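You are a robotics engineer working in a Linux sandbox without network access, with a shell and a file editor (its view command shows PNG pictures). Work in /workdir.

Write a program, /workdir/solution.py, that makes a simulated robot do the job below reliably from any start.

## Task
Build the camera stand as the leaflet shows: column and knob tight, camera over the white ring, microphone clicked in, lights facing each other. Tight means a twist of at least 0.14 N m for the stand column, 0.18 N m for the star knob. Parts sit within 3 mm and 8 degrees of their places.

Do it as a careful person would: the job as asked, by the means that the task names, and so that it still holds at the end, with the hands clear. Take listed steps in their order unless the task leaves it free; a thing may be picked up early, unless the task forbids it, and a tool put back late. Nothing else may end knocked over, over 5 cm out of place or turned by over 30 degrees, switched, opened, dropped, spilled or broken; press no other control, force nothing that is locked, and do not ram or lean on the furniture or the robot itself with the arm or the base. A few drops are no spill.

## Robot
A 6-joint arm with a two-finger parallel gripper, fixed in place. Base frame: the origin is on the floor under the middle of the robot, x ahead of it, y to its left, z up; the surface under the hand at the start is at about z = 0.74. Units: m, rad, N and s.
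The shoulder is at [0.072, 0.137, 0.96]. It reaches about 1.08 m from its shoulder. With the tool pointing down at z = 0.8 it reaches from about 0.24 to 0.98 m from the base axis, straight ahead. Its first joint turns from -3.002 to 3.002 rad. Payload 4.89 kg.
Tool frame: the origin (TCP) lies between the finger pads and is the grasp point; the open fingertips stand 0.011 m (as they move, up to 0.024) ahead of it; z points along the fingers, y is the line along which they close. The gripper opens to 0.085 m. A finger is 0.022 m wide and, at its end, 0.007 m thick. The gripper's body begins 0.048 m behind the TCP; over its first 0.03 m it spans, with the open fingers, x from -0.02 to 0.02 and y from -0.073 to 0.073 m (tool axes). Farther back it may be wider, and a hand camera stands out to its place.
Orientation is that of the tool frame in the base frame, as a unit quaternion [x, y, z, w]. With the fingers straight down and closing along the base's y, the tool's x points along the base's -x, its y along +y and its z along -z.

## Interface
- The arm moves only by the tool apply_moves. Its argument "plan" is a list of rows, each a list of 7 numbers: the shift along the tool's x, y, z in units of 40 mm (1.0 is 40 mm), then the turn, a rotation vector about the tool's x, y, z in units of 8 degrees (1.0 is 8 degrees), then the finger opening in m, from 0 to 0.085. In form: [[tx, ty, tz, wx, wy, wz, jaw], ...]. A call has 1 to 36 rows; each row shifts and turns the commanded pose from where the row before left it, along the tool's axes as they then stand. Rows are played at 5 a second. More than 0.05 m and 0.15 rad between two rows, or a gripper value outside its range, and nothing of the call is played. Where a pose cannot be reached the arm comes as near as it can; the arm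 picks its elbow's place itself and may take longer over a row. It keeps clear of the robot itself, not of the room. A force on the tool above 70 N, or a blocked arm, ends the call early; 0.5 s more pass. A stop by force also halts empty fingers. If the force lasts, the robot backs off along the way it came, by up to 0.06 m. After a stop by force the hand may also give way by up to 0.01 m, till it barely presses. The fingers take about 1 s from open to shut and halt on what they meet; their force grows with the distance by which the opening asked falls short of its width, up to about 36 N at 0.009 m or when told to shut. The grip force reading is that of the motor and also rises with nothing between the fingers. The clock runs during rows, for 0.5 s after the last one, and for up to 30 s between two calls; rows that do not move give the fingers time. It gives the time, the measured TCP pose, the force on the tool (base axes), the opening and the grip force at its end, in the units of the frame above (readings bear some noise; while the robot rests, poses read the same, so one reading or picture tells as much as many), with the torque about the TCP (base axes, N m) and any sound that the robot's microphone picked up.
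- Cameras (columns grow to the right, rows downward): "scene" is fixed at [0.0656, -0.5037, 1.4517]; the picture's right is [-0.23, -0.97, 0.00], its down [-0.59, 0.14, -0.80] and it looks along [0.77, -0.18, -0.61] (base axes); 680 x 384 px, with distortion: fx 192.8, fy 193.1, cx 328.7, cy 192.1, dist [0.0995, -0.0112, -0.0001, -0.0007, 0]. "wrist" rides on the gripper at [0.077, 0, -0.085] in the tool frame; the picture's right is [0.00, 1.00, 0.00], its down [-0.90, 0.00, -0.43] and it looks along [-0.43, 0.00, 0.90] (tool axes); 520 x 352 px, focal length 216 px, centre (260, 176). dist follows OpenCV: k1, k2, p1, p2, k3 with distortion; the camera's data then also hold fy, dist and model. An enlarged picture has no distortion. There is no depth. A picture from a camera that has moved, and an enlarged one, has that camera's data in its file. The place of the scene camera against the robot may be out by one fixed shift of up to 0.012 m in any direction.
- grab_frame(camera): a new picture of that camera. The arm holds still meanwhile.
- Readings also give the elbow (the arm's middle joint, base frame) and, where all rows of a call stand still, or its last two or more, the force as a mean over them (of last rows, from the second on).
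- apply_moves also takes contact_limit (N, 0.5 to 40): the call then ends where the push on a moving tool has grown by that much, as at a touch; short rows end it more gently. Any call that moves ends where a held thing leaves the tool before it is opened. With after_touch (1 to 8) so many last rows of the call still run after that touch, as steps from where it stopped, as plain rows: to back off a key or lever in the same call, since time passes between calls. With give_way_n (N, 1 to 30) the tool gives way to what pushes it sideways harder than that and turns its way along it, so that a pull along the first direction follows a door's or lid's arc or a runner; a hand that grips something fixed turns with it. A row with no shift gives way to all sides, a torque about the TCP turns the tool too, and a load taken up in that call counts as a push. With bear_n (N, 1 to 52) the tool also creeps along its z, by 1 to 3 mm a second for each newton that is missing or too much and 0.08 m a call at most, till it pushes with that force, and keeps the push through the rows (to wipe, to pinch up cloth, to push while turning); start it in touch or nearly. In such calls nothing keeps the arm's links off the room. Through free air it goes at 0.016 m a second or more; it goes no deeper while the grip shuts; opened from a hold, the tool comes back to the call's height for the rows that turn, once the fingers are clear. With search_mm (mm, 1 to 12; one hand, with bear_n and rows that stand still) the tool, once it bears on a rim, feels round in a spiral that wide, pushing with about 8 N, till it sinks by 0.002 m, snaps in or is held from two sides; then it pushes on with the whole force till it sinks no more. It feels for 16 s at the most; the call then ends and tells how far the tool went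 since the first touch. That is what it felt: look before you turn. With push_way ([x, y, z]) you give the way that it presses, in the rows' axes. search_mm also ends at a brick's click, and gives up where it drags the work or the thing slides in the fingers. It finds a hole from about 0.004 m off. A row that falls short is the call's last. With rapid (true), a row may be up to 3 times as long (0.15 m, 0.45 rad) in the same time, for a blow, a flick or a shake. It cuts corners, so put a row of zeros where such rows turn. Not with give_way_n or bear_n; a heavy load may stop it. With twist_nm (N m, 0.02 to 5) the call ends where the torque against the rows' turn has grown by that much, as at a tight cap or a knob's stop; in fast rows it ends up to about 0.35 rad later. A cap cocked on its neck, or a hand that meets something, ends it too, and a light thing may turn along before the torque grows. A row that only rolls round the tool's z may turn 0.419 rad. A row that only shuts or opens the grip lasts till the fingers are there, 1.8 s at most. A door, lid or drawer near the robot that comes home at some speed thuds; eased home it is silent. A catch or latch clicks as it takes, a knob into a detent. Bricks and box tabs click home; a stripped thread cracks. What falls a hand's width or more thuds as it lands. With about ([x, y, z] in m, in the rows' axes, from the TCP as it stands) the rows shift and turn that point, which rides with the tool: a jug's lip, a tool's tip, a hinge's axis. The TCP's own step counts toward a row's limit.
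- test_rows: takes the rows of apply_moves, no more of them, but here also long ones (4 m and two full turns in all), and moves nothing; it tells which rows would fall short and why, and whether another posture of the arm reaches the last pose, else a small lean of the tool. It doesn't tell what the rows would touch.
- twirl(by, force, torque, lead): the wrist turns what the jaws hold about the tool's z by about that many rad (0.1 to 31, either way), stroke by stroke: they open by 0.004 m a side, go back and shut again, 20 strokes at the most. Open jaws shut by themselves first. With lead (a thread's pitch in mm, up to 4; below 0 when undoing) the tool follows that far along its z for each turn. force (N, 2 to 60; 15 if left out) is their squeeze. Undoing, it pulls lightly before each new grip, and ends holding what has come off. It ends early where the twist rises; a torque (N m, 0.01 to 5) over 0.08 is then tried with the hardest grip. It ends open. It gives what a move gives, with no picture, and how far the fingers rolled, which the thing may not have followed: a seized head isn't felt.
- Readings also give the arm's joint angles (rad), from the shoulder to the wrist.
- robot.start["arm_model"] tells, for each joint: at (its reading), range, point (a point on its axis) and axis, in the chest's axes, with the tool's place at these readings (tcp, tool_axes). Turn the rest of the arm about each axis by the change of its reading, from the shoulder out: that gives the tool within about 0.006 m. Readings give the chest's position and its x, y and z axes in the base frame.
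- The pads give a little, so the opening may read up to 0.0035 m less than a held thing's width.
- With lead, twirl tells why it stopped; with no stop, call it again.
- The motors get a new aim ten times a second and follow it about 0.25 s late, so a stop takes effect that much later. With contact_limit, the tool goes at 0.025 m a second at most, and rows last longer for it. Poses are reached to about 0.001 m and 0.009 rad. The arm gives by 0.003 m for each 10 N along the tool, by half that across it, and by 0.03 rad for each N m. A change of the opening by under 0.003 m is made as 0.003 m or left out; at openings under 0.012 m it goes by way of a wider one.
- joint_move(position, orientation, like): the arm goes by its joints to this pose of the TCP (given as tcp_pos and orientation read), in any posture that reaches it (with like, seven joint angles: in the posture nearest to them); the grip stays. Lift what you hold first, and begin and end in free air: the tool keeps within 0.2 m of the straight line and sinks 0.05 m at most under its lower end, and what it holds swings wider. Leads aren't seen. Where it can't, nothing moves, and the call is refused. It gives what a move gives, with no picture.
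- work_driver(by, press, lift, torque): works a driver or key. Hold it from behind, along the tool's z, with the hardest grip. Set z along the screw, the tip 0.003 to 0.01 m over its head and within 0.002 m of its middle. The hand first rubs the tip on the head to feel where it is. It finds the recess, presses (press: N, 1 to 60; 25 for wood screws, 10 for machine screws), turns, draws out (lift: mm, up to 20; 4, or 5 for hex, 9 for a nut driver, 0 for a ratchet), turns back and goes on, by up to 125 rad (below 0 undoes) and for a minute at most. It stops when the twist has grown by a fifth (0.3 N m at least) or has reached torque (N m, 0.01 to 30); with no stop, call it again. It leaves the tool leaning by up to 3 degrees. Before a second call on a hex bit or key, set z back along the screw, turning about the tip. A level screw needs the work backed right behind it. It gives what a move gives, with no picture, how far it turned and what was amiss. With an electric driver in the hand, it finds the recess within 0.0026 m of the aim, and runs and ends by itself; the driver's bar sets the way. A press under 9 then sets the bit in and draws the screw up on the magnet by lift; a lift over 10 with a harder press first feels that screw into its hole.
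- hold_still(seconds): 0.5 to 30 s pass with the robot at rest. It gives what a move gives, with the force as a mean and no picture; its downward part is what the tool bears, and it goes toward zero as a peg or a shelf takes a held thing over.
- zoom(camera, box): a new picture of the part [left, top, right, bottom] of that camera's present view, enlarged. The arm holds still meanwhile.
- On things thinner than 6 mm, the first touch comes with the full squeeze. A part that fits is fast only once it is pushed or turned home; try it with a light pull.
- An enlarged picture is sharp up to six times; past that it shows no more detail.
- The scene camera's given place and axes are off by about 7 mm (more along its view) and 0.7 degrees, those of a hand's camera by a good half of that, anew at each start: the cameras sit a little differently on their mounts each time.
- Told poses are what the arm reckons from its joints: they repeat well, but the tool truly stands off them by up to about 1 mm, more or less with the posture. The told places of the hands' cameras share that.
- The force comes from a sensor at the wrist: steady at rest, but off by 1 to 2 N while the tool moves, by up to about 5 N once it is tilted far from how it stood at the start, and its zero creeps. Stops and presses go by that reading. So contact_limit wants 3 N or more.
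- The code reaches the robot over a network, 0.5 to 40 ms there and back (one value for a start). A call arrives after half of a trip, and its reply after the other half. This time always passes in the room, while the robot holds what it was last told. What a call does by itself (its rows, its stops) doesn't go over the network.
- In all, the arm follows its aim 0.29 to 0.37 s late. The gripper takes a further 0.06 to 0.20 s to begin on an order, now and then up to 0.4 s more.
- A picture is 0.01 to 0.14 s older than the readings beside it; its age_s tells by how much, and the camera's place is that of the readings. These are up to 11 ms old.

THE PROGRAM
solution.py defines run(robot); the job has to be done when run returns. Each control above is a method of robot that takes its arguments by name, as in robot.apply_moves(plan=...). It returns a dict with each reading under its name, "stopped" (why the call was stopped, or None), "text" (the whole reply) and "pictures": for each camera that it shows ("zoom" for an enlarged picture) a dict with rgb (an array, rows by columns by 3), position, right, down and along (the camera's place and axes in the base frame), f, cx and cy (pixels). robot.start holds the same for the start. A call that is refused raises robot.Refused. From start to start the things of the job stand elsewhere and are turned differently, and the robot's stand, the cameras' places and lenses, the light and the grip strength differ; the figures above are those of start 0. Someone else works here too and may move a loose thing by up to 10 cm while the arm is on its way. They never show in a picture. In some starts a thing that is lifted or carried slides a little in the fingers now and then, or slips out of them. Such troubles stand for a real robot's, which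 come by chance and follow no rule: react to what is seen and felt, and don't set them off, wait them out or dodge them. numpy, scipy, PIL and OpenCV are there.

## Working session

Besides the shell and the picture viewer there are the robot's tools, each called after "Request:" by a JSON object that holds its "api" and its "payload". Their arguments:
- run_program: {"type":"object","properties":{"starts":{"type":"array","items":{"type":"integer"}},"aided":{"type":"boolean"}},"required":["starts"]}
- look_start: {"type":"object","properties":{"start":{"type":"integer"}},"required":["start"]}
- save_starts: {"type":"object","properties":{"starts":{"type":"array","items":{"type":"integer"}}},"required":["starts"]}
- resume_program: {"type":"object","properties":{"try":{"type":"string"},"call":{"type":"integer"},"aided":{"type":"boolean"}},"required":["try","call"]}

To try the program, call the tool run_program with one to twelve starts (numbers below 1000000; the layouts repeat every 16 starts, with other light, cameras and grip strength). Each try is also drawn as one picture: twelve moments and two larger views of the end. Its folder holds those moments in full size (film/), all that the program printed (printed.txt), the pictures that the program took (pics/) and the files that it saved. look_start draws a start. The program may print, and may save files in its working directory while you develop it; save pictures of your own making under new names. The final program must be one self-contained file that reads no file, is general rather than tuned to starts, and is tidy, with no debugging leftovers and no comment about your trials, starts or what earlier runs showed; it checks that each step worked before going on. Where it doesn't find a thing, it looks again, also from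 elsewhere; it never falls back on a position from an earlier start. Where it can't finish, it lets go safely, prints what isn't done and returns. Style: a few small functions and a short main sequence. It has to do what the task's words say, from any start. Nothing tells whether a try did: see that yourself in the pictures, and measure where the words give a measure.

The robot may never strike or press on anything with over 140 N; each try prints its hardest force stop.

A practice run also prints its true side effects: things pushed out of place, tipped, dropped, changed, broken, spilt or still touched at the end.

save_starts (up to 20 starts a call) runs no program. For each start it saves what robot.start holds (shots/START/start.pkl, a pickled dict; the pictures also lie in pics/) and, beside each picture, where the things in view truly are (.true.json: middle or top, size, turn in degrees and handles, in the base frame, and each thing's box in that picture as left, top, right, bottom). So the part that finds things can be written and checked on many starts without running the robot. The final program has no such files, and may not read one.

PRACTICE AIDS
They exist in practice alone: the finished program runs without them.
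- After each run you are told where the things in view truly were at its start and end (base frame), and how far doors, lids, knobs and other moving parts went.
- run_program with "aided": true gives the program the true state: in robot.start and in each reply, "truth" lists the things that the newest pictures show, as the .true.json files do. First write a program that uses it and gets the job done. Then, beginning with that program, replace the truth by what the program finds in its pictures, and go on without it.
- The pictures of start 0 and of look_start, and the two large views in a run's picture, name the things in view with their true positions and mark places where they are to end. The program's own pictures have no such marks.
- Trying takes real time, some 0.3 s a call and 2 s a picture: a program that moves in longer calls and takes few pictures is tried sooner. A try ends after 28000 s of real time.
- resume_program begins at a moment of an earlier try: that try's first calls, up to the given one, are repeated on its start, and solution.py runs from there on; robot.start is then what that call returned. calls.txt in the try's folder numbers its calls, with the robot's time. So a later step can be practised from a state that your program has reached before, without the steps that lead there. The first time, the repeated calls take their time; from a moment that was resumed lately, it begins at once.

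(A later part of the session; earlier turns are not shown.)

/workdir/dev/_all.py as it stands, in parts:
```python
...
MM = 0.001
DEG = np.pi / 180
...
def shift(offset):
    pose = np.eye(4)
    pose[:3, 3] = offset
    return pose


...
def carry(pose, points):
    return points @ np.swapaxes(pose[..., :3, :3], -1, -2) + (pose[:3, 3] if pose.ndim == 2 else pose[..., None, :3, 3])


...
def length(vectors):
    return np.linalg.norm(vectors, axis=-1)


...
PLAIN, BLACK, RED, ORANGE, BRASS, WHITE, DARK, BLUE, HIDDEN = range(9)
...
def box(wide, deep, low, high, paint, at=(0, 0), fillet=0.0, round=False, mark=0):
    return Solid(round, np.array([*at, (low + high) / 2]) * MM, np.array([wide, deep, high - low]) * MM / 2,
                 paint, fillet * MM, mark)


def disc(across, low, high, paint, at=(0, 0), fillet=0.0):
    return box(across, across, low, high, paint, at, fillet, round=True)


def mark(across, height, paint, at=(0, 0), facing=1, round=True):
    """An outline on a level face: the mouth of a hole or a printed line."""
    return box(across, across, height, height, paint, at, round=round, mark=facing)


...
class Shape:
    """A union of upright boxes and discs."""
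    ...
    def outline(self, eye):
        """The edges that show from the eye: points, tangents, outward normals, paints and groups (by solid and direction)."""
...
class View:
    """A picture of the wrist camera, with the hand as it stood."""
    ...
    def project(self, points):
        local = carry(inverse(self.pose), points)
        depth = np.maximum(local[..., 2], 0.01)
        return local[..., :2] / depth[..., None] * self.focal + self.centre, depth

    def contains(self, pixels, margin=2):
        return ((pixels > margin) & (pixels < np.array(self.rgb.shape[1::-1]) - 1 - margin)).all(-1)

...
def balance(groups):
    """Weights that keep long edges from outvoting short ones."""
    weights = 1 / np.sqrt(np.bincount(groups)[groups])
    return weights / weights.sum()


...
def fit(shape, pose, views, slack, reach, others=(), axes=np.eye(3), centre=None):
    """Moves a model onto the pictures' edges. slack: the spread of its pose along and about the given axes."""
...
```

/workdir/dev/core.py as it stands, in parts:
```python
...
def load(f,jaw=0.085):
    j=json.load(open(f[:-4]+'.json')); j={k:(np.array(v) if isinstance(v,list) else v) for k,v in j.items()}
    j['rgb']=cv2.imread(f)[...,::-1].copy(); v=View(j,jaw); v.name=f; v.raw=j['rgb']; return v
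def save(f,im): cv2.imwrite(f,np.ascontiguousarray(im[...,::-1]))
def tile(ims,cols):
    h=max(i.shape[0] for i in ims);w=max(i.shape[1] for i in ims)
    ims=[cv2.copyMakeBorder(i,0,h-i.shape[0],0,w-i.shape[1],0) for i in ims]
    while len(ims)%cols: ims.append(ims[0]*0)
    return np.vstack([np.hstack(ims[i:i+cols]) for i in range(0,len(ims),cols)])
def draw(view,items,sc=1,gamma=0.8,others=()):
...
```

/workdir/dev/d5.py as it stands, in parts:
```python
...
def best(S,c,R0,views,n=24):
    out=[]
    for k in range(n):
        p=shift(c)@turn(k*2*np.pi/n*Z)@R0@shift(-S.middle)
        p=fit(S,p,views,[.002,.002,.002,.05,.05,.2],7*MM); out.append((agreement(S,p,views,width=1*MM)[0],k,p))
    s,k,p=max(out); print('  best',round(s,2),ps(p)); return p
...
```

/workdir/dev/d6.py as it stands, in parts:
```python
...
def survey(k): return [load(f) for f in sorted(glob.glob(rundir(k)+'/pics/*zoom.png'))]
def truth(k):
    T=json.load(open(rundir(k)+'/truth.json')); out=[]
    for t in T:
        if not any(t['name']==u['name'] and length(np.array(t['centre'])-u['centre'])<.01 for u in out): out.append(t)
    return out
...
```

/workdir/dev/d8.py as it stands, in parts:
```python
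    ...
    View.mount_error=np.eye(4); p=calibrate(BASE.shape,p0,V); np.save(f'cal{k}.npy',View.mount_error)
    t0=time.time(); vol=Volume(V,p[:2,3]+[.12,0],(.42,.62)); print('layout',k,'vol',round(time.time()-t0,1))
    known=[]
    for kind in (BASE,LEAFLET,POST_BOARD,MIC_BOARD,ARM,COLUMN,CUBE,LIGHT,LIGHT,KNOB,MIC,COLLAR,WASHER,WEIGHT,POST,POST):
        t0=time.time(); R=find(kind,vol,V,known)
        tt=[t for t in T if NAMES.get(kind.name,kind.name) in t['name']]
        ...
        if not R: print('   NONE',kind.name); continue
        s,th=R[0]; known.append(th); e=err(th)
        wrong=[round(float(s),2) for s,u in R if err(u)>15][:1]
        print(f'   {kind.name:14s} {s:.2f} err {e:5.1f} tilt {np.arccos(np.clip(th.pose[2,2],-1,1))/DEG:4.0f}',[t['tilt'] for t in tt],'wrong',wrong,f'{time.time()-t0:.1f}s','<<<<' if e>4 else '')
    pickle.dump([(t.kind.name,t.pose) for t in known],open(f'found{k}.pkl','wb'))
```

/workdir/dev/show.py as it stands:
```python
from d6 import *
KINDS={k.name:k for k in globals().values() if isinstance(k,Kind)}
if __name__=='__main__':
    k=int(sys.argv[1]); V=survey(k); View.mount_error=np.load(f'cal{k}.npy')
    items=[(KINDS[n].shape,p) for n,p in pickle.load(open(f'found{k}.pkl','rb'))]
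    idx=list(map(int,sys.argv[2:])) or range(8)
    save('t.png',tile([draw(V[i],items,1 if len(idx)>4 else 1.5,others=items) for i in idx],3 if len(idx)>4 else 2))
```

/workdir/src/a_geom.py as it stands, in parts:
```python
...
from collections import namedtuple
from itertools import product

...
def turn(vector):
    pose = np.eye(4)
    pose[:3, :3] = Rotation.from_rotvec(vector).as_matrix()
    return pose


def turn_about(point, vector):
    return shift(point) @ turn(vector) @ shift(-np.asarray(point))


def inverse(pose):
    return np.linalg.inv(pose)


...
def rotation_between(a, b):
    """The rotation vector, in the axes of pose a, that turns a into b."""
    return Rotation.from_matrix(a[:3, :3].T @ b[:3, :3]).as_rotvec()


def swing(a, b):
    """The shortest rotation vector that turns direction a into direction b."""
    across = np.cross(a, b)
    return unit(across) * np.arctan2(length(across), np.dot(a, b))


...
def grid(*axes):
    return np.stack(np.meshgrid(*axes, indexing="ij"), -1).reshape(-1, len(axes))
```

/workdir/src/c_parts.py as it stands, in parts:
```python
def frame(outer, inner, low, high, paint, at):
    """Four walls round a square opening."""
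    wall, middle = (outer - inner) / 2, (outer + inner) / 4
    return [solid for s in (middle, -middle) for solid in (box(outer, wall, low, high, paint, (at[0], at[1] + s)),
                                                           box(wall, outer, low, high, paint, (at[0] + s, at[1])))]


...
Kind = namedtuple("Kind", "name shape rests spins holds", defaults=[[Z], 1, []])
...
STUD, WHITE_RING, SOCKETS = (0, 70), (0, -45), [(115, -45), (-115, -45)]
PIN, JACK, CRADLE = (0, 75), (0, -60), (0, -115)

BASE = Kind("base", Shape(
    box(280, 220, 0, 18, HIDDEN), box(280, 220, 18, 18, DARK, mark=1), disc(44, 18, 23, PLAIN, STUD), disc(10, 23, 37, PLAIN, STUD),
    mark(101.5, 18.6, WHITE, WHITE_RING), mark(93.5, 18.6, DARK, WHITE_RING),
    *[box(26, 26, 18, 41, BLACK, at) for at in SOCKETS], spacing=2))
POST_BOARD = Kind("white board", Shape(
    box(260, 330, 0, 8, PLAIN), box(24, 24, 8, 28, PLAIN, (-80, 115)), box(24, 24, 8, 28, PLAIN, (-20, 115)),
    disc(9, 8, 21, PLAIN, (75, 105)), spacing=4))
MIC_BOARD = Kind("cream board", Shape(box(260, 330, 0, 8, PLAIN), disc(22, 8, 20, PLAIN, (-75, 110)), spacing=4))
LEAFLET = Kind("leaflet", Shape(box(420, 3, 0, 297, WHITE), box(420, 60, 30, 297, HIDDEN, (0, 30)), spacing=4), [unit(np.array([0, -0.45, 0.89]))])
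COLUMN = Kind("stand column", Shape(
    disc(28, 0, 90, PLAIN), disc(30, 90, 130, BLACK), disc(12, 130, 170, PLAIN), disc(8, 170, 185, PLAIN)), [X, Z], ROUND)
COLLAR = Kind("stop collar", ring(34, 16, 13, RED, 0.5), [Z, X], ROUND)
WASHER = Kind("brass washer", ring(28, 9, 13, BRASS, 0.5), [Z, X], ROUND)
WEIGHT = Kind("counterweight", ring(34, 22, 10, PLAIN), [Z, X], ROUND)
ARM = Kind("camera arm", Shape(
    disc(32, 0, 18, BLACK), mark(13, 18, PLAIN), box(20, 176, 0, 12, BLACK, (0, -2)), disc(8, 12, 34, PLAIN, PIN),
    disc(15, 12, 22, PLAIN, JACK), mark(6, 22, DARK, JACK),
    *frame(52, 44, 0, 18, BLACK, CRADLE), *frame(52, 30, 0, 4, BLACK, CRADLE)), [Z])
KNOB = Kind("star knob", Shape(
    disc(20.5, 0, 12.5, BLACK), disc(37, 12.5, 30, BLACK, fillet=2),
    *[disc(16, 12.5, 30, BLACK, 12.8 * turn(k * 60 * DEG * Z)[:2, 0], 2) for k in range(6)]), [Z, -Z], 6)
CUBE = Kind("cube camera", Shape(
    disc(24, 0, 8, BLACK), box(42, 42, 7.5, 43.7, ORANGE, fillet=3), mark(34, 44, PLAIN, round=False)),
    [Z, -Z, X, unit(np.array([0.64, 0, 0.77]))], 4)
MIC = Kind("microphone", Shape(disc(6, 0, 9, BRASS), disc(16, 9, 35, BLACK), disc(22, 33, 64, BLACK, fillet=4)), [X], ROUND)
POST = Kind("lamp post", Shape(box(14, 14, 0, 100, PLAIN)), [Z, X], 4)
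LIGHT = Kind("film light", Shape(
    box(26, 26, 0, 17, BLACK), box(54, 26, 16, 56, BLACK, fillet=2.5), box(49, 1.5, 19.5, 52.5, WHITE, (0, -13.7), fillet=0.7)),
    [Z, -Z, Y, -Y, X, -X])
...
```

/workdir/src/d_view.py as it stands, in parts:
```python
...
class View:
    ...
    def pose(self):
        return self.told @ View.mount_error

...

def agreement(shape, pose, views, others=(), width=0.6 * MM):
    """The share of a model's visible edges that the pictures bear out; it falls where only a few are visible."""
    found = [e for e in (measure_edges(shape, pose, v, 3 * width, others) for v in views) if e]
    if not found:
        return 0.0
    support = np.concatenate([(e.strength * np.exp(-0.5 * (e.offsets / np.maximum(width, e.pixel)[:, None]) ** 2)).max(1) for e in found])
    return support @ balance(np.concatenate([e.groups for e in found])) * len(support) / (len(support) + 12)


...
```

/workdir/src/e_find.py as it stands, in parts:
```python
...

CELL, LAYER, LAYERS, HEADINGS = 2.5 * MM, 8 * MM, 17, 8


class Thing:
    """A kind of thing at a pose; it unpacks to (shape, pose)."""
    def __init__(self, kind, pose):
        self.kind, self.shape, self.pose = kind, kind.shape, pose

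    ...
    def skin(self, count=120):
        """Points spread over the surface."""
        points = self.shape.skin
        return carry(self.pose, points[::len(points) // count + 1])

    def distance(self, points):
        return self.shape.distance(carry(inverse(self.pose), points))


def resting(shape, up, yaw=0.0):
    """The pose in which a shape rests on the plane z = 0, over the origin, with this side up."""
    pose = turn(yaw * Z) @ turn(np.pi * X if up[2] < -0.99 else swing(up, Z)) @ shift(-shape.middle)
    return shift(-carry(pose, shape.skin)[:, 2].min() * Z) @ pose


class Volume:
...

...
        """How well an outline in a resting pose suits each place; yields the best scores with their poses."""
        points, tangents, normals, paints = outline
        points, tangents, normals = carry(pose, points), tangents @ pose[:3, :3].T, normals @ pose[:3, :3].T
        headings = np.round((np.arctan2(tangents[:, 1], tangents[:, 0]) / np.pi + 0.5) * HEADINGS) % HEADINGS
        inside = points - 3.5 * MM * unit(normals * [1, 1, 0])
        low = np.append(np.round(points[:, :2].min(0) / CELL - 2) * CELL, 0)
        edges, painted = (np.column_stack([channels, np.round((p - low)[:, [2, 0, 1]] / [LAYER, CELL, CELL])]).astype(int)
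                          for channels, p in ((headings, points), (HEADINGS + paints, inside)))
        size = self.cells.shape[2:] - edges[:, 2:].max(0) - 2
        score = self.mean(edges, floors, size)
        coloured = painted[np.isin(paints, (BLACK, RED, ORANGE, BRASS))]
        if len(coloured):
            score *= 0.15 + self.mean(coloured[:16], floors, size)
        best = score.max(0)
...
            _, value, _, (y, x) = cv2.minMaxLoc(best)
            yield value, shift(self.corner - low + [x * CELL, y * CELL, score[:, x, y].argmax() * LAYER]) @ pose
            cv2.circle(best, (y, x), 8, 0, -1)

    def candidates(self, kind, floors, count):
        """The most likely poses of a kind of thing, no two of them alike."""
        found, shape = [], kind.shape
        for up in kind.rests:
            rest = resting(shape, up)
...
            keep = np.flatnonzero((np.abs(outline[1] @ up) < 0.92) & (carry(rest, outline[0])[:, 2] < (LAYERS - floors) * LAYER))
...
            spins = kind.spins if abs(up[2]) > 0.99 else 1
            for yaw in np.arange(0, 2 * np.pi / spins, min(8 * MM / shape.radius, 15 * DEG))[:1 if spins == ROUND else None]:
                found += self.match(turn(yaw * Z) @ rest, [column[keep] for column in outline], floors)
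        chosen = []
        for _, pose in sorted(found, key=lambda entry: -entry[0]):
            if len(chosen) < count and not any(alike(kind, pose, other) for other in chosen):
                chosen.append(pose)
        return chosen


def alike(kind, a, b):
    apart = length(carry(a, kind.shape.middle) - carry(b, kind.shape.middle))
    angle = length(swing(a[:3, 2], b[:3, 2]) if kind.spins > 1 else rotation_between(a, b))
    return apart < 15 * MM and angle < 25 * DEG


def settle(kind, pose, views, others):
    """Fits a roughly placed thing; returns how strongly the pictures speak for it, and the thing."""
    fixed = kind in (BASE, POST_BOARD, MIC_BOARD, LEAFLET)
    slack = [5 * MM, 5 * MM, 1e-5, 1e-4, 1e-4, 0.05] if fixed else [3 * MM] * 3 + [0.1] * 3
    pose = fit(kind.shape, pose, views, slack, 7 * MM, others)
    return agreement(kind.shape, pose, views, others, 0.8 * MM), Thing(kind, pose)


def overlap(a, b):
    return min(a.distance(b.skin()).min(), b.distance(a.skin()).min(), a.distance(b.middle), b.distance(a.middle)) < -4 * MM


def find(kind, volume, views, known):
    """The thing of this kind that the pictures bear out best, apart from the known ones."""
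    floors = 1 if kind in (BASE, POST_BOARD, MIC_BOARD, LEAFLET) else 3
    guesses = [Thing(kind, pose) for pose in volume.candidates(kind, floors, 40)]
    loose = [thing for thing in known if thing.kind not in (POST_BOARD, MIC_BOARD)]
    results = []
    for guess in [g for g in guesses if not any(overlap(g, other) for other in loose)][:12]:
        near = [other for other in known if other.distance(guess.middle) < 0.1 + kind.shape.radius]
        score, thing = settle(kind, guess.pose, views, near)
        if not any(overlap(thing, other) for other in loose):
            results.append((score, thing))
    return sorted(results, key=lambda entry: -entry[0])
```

```bash
cd /workdir; python3 - <<'EOF'
p='/workdir/src/c_parts.py'; s=open(p).read()
old=s[s.index("POST_BOARD = "):s.index("LEAFLET = ")]
s=s.replace(old,'''POST_BOARD = Kind("white board", Shape(
    box(260, 330, 0, 8, PLAIN), *[box(28, 28, 8, 28, PLAIN, at) for at in POST_HOLDERS], disc(9, 8, 19, PLAIN, (70, 100)), spacing=3))
MIC_BOARD = Kind("cream board", Shape(
    box(260, 330, 0, 8, PLAIN), disc(24, 8, 20, PLAIN, MIC_HOLDER), mark(6.5, 20, DARK, MIC_HOLDER), spacing=3))
''')
s=s.replace("PIN, JACK, CRADLE = (0, 75), (0, -60), (0, -115)","PIN, JACK, CRADLE = (0, 70), (0, -60), (0, -115)\nPOST_HOLDERS, MIC_HOLDER = [(-80, 115), (-20, 115)], (-75, 110)")
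old=s[s.index("ARM = "):s.index("KNOB = ")]
s=s.replace(old,'''ARM = Kind("camera arm", Shape(
    disc(32, 0, 16, BLACK), mark(12.5, 16, PLAIN), box(20, 177, 0, 12, BLACK, (0, -3.5)), disc(8, 12, 34, PLAIN, PIN),
    disc(16, 12, 22, PLAIN, JACK), mark(6, 22, DARK, JACK),
    *frame(52, 44, 0, 15, BLACK, CRADLE), *frame(52, 28, 0, 3, BLACK, CRADLE)), [Z])
''')
open(p,'w').write(s)
p='/workdir/src/e_find.py'; s=open(p).read()
s=s.replace("return agreement(kind.shape, pose, views, others, 0.8 * MM), Thing","return agreement(kind.shape, pose, views, others, 0.8 * MM, 600 * kind.shape.radius), Thing")
old=s[s.index("def find("):]
s=s.replace(old,'''def find(kind, volume, views, known, hints=()):
    """The thing of this kind that the pictures bear out best, apart from the known ones."""
    fixed = kind in FURNITURE
    solid = [thing for thing in known if fixed or thing.kind not in (POST_BOARD, MIC_BOARD)]
    guesses = [Thing(kind, pose) for pose in [*hints, *volume.candidates(kind, 1 if fixed else 3, 60)]]
    results = []
    for guess in [g for g in guesses if not any(overlap(g, other) for other in solid)][:10]:
        near = [other for other in known if other.distance(guess.middle) < 0.1 + kind.shape.radius]
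        score, thing = settle(kind, guess.pose, views, near)
        if not any(overlap(thing, other) for other in solid):
            results.append((score + 0.2 * any(alike(kind, thing.pose, hint) for hint in hints), thing))
    return sorted(results, key=lambda entry: -entry[0])


''')
s=s.replace("    fixed = kind in (BASE, POST_BOARD, MIC_BOARD, LEAFLET)\n    slack = [5 * MM, 5 * MM, 1e-5, 1e-4, 1e-4, 0.05] if fixed else","    slack = [5 * MM, 5 * MM, 1e-5, 1e-4, 1e-4, 0.05] if kind in FURNITURE else")
s=s.replace("CELL, LAYER, LAYERS, HEADINGS = 2.5 * MM, 8 * MM, 17, 8","CELL, LAYER, LAYERS, HEADINGS = 2.5 * MM, 8 * MM, 17, 8\nFURNITURE = (BASE, POST_BOARD, MIC_BOARD, LEAFLET)")
s=s.replace("    return min(a.distance(b.skin()).min(), b.distance(a.skin()).min(), a.distance(b.middle), b.distance(a.middle)) < -4 * MM",
"""    if length(a.middle - b.middle) > a.shape.radius + b.shape.radius:
        return False
    return min(one.distance(np.vstack([other.skin(), carry(other.pose, other.shape.centres)])).min()
               for one, other in ((a, b), (b, a))) < -3 * MM""")
open(p,'w').write(s)
p='/workdir/src/d_view.py'; s=open(p).read()
s=s.replace("width=0.6 * MM):","width=0.6 * MM, few=12):").replace("(len(support) + 12)","(len(support) + few)")
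open(p,'w').write(s)
p='/workdir/dev/d8.py'; s=open(p).read()
s=s.replace("(BASE,LEAFLET,POST_BOARD,MIC_BOARD,ARM,COLUMN,CUBE,LIGHT,LIGHT,KNOB,MIC,COLLAR,WASHER,WEIGHT,POST,POST)","(BASE,MIC_BOARD,POST_BOARD,ARM,COLUMN,CUBE,LIGHT,LIGHT,KNOB,MIC,COLLAR,WASHER,WEIGHT,POST,POST,LEAFLET)")
s=s.replace("R=find(kind,vol,V,known)","R=find(kind,vol,V,known,[known[2].pose@shift(np.array([*at,8])*MM) for at in POST_HOLDERS] if kind is POST else [])")
s=s.replace("    known=[]","    known=[]; line=''")
s=s.replace("""print(f'   {kind.name:14s} {s:.2f} err {e:5.1f} tilt {np.arccos(np.clip(th.pose[2,2],-1,1))/DEG:4.0f}',[t['tilt'] for t in tt],'wrong',wrong,f'{time.time()-t0:.1f}s','<<<<' if e>4 else '')""",
"""tilt=np.arccos(np.clip(th.pose[2,2],-1,1))/DEG; t=min(tt,key=lambda t:length(th.middle-t['centre'])) if tt else dict(tilt=0)
        line+=f"{kind.name.split()[-1][:4]} {s*100:.0f}/{max(wrong+[0])*100:.0f}"+(f' ERR{e:.0f}' if e>4 else '')+(f" TILT{tilt:.0f}v{t['tilt']}" if abs(tilt-t['tilt'])>12 and kind is not LEAFLET else '')+', '""")
s=s.replace("; print('layout',k,'vol',round(time.time()-t0,1))","").replace("    pickle.dump","    print(k,line,flush=True); pickle.dump")
open(p,'w').write(s)
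EOF
cd dev; time (python3 d8.py 0 1 2 3 4 5 6 7 > o1 & sleep 3; python3 d8.py 8 9 10 11 12 13 14 15 > o2; wait); cat o1 o2
```

```text
0 base 64/51, boar 59/41, boar 48/20, arm 70/25, colu 52/23, came 70/21, ligh 63/0, ligh 63/27, knob 70/0, micr 50/30, coll 67/0, wash 66/0, coun 57/32, post 67/42, post 62/42, leaf 9/9 ERR191, 
1 base 66/53, boar 68/43, boar 49/20, arm 77/41, colu 41/30 ERR13, came 58/20, ligh 67/0, ligh 65/0, knob 70/0, micr 57/19, coll 73/0, wash 61/0, coun 49/29, post 76/36, post 72/36, leaf 48/28, 
2 base 70/52, boar 67/45, boar 52/30, arm 77/51, colu 58/32, came 79/18, ligh 70/0, ligh 66/17, knob 80/0, micr 64/23, coll 74/41, wash 77/0, coun 30/30 ERR519 TILT95v18, post 75/36, post 72/39, leaf 46/34 ERR5, 
3 base 63/51, boar 64/39, boar 48/15, arm 71/28, colu 44/30 ERR5, came 68/21, ligh 60/0, ligh 51/0 ERR9 TILT176v0, knob 68/23, micr 50/25, coll 68/0, wash 57/0, coun 57/57 ERR150 TILT84v0, post 76/38, post 71/38, leaf 38/27 ERR5, 
4 base 69/51, boar 62/42, boar 49/26, arm 78/24, colu 63/36, came 73/19, ligh 77/0, ligh 64/36, knob 73/0, micr 60/18, coll 71/0, wash 66/0, coun 63/37, post 73/38, post 64/38, leaf 13/13 ERR759, 
5 base 55/45, boar 57/33, boar 37/19, arm 75/44, colu 48/23, came 57/16, ligh 53/0 ERR5, ligh 49/20, knob 46/0 ERR5 TILT169v0, micr 49/31, coll 55/0, wash 59/0, coun 52/40, post 63/49, post 59/49, leaf 51/36, 
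6 base 59/44, boar 51/32, boar 36/25, arm 66/42, colu 49/33, came 58/18, ligh 47/0, ligh 47/36, knob 67/0, micr 47/25, coll 56/0, wash 62/0, coun 47/32, post 62/27, post 59/35, leaf 51/37, 
7 base 74/50, boar 64/42, boar 51/26, arm 77/52, colu 62/32, came 74/21, ligh 65/15, ligh 64/17, knob 69/0, micr 60/26, coll 69/0, wash 49/0, coun 32/32 ERR504 TILT86v0, post 78/36, post 74/36, leaf 24/24 ERR614, 
8 base 64/45, boar 58/39, boar 47/23, arm 76/48, colu 59/32, came 72/20, ligh 66/0, ligh 58/0, knob 69/0, micr 52/11, coll 68/0, wash 52/0 ERR5 TILT7v27, coun 56/41, post 69/37, post 57/37, leaf 7/7 ERR681, 
9 base 74/55, boar 66/48, boar 52/31, arm 73/40, colu 57/24, came 75/20, ligh 61/0, ligh 60/34, knob 74/0, micr 64/25, coll 67/0, wash 65/0, coun 57/35, post 77/48, post 76/48, leaf 47/32, 
10 base 62/47, boar 60/44, boar 49/28, arm 69/32, colu 57/29, came 65/30, ligh 59/39, ligh 70/0, knob 64/0, micr 48/34, coll 54/28, wash 58/0, coun 59/30, post 66/27, post 61/27, leaf 8/8 ERR594, 
11 base 67/51, boar 63/46, boar 53/29, arm 75/24, colu 62/33, came 71/17, ligh 69/0, ligh 66/0, knob 77/0, micr 55/19, coll 70/0, wash 71/27, coun 63/41, post 71/28, post 69/28, leaf 11/11 ERR636, 
12 base 62/45, boar 53/38, boar 44/25, arm 70/43, colu 51/37, came 59/18, ligh 50/10, ligh 49/13, knob 65/0, micr 48/21, coll 59/0, wash 40/0 ERR9 TILT8v23, coun 40/34 ERR5 TILT3v22, post 69/42, post 67/42, leaf 45/33, 
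13 base 68/51, boar 62/46, boar 57/31, arm 77/47, colu 64/37, came 70/14, ligh 63/0, ligh 62/57, knob 79/0, micr 59/28, coll 63/0, wash 71/0, coun 63/40, post 77/44, post 74/46, leaf 22/22 ERR487, 
14 base 68/54, boar 66/42, boar 50/18, arm 74/43, colu 55/26, came 78/22, ligh 68/47, ligh 62/21, knob 80/0, micr 60/29, coll 52/23, wash 71/0, coun 60/54, post 77/47, post 73/47, leaf 43/26, 
15 base 74/51, boar 62/45, boar 53/29, arm 75/44, colu 46/40, came 74/22, ligh 73/0, ligh 67/0, knob 79/0, micr 63/16, coll 73/0, wash 50/0 TILT12v28, coun 56/32, post 73/48, post 60/48, leaf 50/42, 
real	3m32.336s
user	6m51.886s
sys	0m3.138s
```

```bash
cd /workdir/dev; cat > crop.py <<'EOF'
from show import *
rows=[]
for a in sys.argv[1:]:
    k,name=a.split(':'); k=int(k); V=survey(k); View.mount_error=np.load(f'cal{k}.npy')
    items=[(KINDS[n].shape,p) for n,p in pickle.load(open(f'found{k}.pkl','rb'))]
    t=[t for t in truth(k) if name in t['name']][0]; print(t); ims=[]
    for v in V:
        p,d=v.project(np.array(t['centre']))
        if v.contains(p,0):
            r=int(max(t['size'])*.6*v.focal/d+15); im=draw(v,items[:-1],3,others=items[:-1])
            ims.append(cv2.resize(cv2.getRectSubPix(im,(6*r,6*r),tuple(map(float,p*3+1))),(250,250),interpolation=cv2.INTER_AREA))
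    rows+=(ims+[ims[0]*0]*5)[:5]
save('t.png',tile(rows,5))
EOF
python3 crop.py 2:weight 3:weight 7:weight 1:column 12:washer
```

```text
{'name': 'counterweight', 'centre': [0.632, -0.631, 0.756], 'size': [0.034, 0.034, 0.022], 'yaw': 94.0, 'tilt': 18, 'foot_top_z': [0.74, 0.772]}
{'name': 'counterweight', 'centre': [0.553, -0.445, 0.759], 'size': [0.034, 0.034, 0.022], 'yaw': -23.0, 'tilt': 0, 'foot_top_z': [0.748, 0.77]}
{'name': 'counterweight', 'centre': [0.441, -0.463, 0.751], 'size': [0.034, 0.034, 0.022], 'yaw': 167.0, 'tilt': 0, 'foot_top_z': [0.74, 0.762]}Traceback (most recent call last):
  File "/workdir/dev/crop.py", line 12, in <module>
    rows+=(ims+[ims[0]*0]*5)[:5]
                ~~~^^^
IndexError: list index out of range
```

View /workdir/dev/t.png

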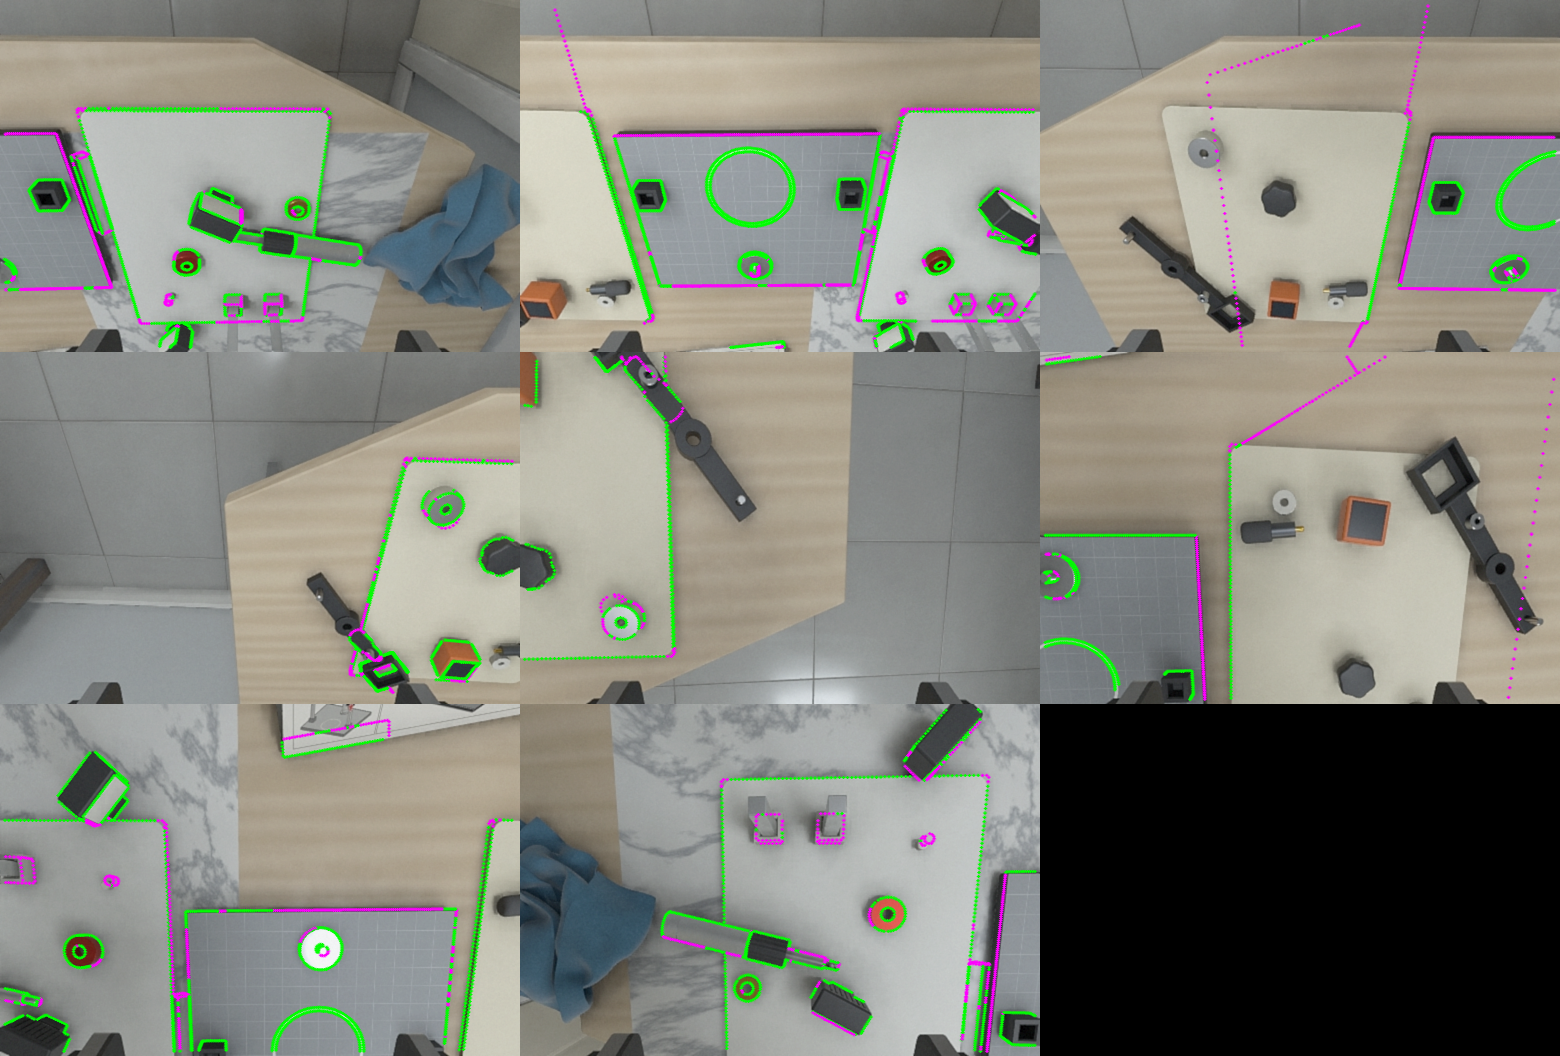

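```bash
cd /workdir; python3 - <<'EOF'
p='/workdir/src/e_find.py'; s=open(p).read()
old=s[s.index("    def candidates("):]
new='''    def candidates(self, kind, up, floors):
        """Yields the likely poses of a kind of thing with this side up, the best first."""
        found, shape, rest = [], kind.shape, resting(kind.shape, up)
        sides = [shape.outline(carry(inverse(rest), eye)) for eye in grid([-1, 1], [-1, 1], [4])]
        *outline, groups = (np.concatenate(column) for column in zip(*sides))
        keep = np.flatnonzero((np.abs(outline[1] @ up) < 0.92) & (carry(rest, outline[0])[:, 2] < (LAYERS - floors) * LAYER))
        keep = np.random.default_rng(0).choice(keep, min(len(keep), 64), False, balance(groups[keep]))
        spins = kind.spins if abs(up[2]) > 0.99 else 1
        yaws = np.arange(0, 2 * np.pi / spins - 1e-6, min(8 * MM / shape.radius, 15 * DEG))
        for yaw in yaws:
            found += self.match(turn(yaw * Z) @ rest, [column[keep] for column in outline], floors, 2 + 24 // len(yaws))
        chosen = []
        for _, pose in sorted(found, key=lambda entry: -entry[0])[:100]:
            if not any(alike(kind, pose, other) for other in chosen):
                chosen.append(pose)
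                yield pose


def alike(kind, a, b):
    apart = length(carry(a, kind.shape.middle) - carry(b, kind.shape.middle))
    angle = length(swing(a[:3, 2], b[:3, 2]) if kind.spins > 1 else rotation_between(a, b))
    return apart < 12 * MM and angle < 25 * DEG


def overlap(a, b):
    if length(a.middle - b.middle) > a.shape.radius + b.shape.radius:
        return False
    return min(one.distance(np.vstack([other.skin(), carry(other.pose, other.shape.centres)])).min()
               for one, other in ((a, b), (b, a))) < -3 * MM


def settle(kind, pose, views, known):
    """Fits a roughly placed thing and notes how strongly the pictures speak for it."""
    near = [other for other in known if other.distance(carry(pose, kind.shape.middle)) < 0.1 + kind.shape.radius]
    slack = [5 * MM, 5 * MM, 1e-5, 1e-4, 1e-4, 0.05] if kind in FURNITURE else [3 * MM] * 3 + [0.15] * 3
    thing = Thing(kind, fit(kind.shape, pose, views, slack, 7 * MM, near))
    thing.score = agreement(*thing, views, near, 0.8 * MM, 600 * kind.shape.radius)
    return thing


def polish(thing, views, known):
    """Tries a thing tipped, flipped and slid along its length, and returns what suits the pictures best."""
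    kind, pose, middle = thing.kind, thing.pose, thing.shape.middle
    tips = [turn_about(thing.middle, min(6 * MM / kind.shape.radius, 0.35) * turn(k * 60 * DEG * Z)[:3, 0]) @ pose for k in range(6)]
    flips = [pose @ turn_about(middle, np.pi * axis) for axis in (X, Y, Z) if kind not in (COLLAR, WASHER, WEIGHT, POST)]
    slides = [pose @ shift(step * MM * Z) for step in (-8, 8)]
    tried = [settle(kind, guess, views, known) for guess in [pose, *tips, *slides, *flips]]
    return max(tried, key=lambda t: t.score + 0.02 * t.pose[2, 2] + 0.01 * (t is tried[0]))


def find(kind, volume, views, known, hints=()):
    """The thing of this kind that the pictures bear out best, apart from the known ones."""
    fixed = kind in FURNITURE
    solid = [thing for thing in known if fixed or thing.kind not in (POST_BOARD, MIC_BOARD)]
    tried = []
    for up, count in zip(kind.rests, [8] + [3] * 5):
        poses = chain(hints if count > 3 else [], volume.candidates(kind, up, 1 if fixed else 3))
        for pose in islice((p for p in poses if not any(overlap(Thing(kind, p), other) for other in solid)), count):
            thing = settle(kind, pose, views, known)
            if not any(overlap(thing, other) for other in solid):
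                tried.append((thing.score + 0.08 * (count > 3) + 0.15 * any(pose is hint for hint in hints), thing))
    return sorted(tried, key=lambda entry: -entry[0])


'''
s=s.replace(old,new)
s=s.replace("def match(self, pose, outline, floors):","def match(self, pose, outline, floors, count):").replace("for _ in range(3):\n            _, value","for _ in range(count):\n            _, value")
s=s.replace("self.kind, self.shape, self.pose = kind, kind.shape, pose","self.kind, self.shape, self.pose, self.score = kind, kind.shape, pose, 0.0")
open(p,'w').write(s)
p='/workdir/src/a_geom.py'; s=open(p).read()
s=s.replace("from itertools import product","from itertools import chain, islice, product")
open(p,'w').write(s)
p='/workdir/dev/d8.py'; s=open(p).read()
s=s.replace("s,th=R[0]; known.append(th)","s,th=R[0]; th=th if kind in FURNITURE else polish(th,V,known); known.append(th)")
open(p,'w').write(s)
EOF
cd dev; (python3 d8.py 1 2 3 5 > o1 & sleep 3; python3 d8.py 8 12 14 15 > o2; wait); cat o1 o2
```

```text
1 base 74/61, boar 76/51, boar 57/28, arm 85/55, colu 49/37 ERR13, came 65/33, ligh 75/39, ligh 73/29, knob 79/32, micr 65/27, coll 81/33, wash 69/20, coun 57/37, post 79/45, post 75/45, leaf 56/36, 
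2 base 78/60, boar 75/53, boar 60/38, arm 85/59, colu 66/40, came 87/35, ligh 78/25, ligh 74/25, knob 88/35, micr 73/27, coll 82/42, wash 85/27, coun 64/46, post 78/47, post 75/47, leaf 54/42 ERR5, 
3 base 71/59, boar 72/47, boar 56/22, arm 79/36, colu 52/38, came 77/30, ligh 68/28, ligh 53/28, knob 76/24, micr 58/31, coll 76/30, wash 70/30, coun 63/57, post 79/41, post 74/42, leaf 51/35, 
5 base 63/53, boar 65/40, boar 45/26, arm 83/51, colu 56/32, came 65/30, ligh 61/34 ERR5, ligh 57/28, knob 64/23, micr 57/25, coll 63/29 ERR4, wash 68/21, coun 60/40, post 65/49, post 62/49, leaf 59/41, 
8 base 72/53, boar 66/47, boar 55/31, arm 84/56, colu 67/40, came 80/32, ligh 74/27, ligh 66/16, knob 78/0, micr 61/21, coll 76/26, wash 54/33, coun 64/42, post 69/37, post 60/37, leaf 15/15 ERR681, 
12 base 70/53, boar 61/46, boar 52/33, arm 78/31, colu 59/45, came 67/33, ligh 57/30, ligh 50/30, knob 72/26, micr 56/29, coll 67/39, wash 65/26, coun 48/42, post 72/43, post 70/43, leaf 53/41, 
14 base 76/62, boar 74/50, boar 58/25, arm 82/30, colu 63/34, came 86/29, ligh 70/47, ligh 68/47, knob 87/32, micr 68/21, coll 61/34, wash 79/27, coun 68/54, post 80/49, post 76/49, leaf 51/36, 
15 base 82/59, boar 70/53, boar 61/37, arm 83/34, colu 54/48 ERR6, came 82/32, ligh 81/23, ligh 75/23, knob 87/33, micr 72/20, coll 81/50, wash 58/34, coun 64/37, post 76/43, post 63/43 ERR6, leaf 58/47, 
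```

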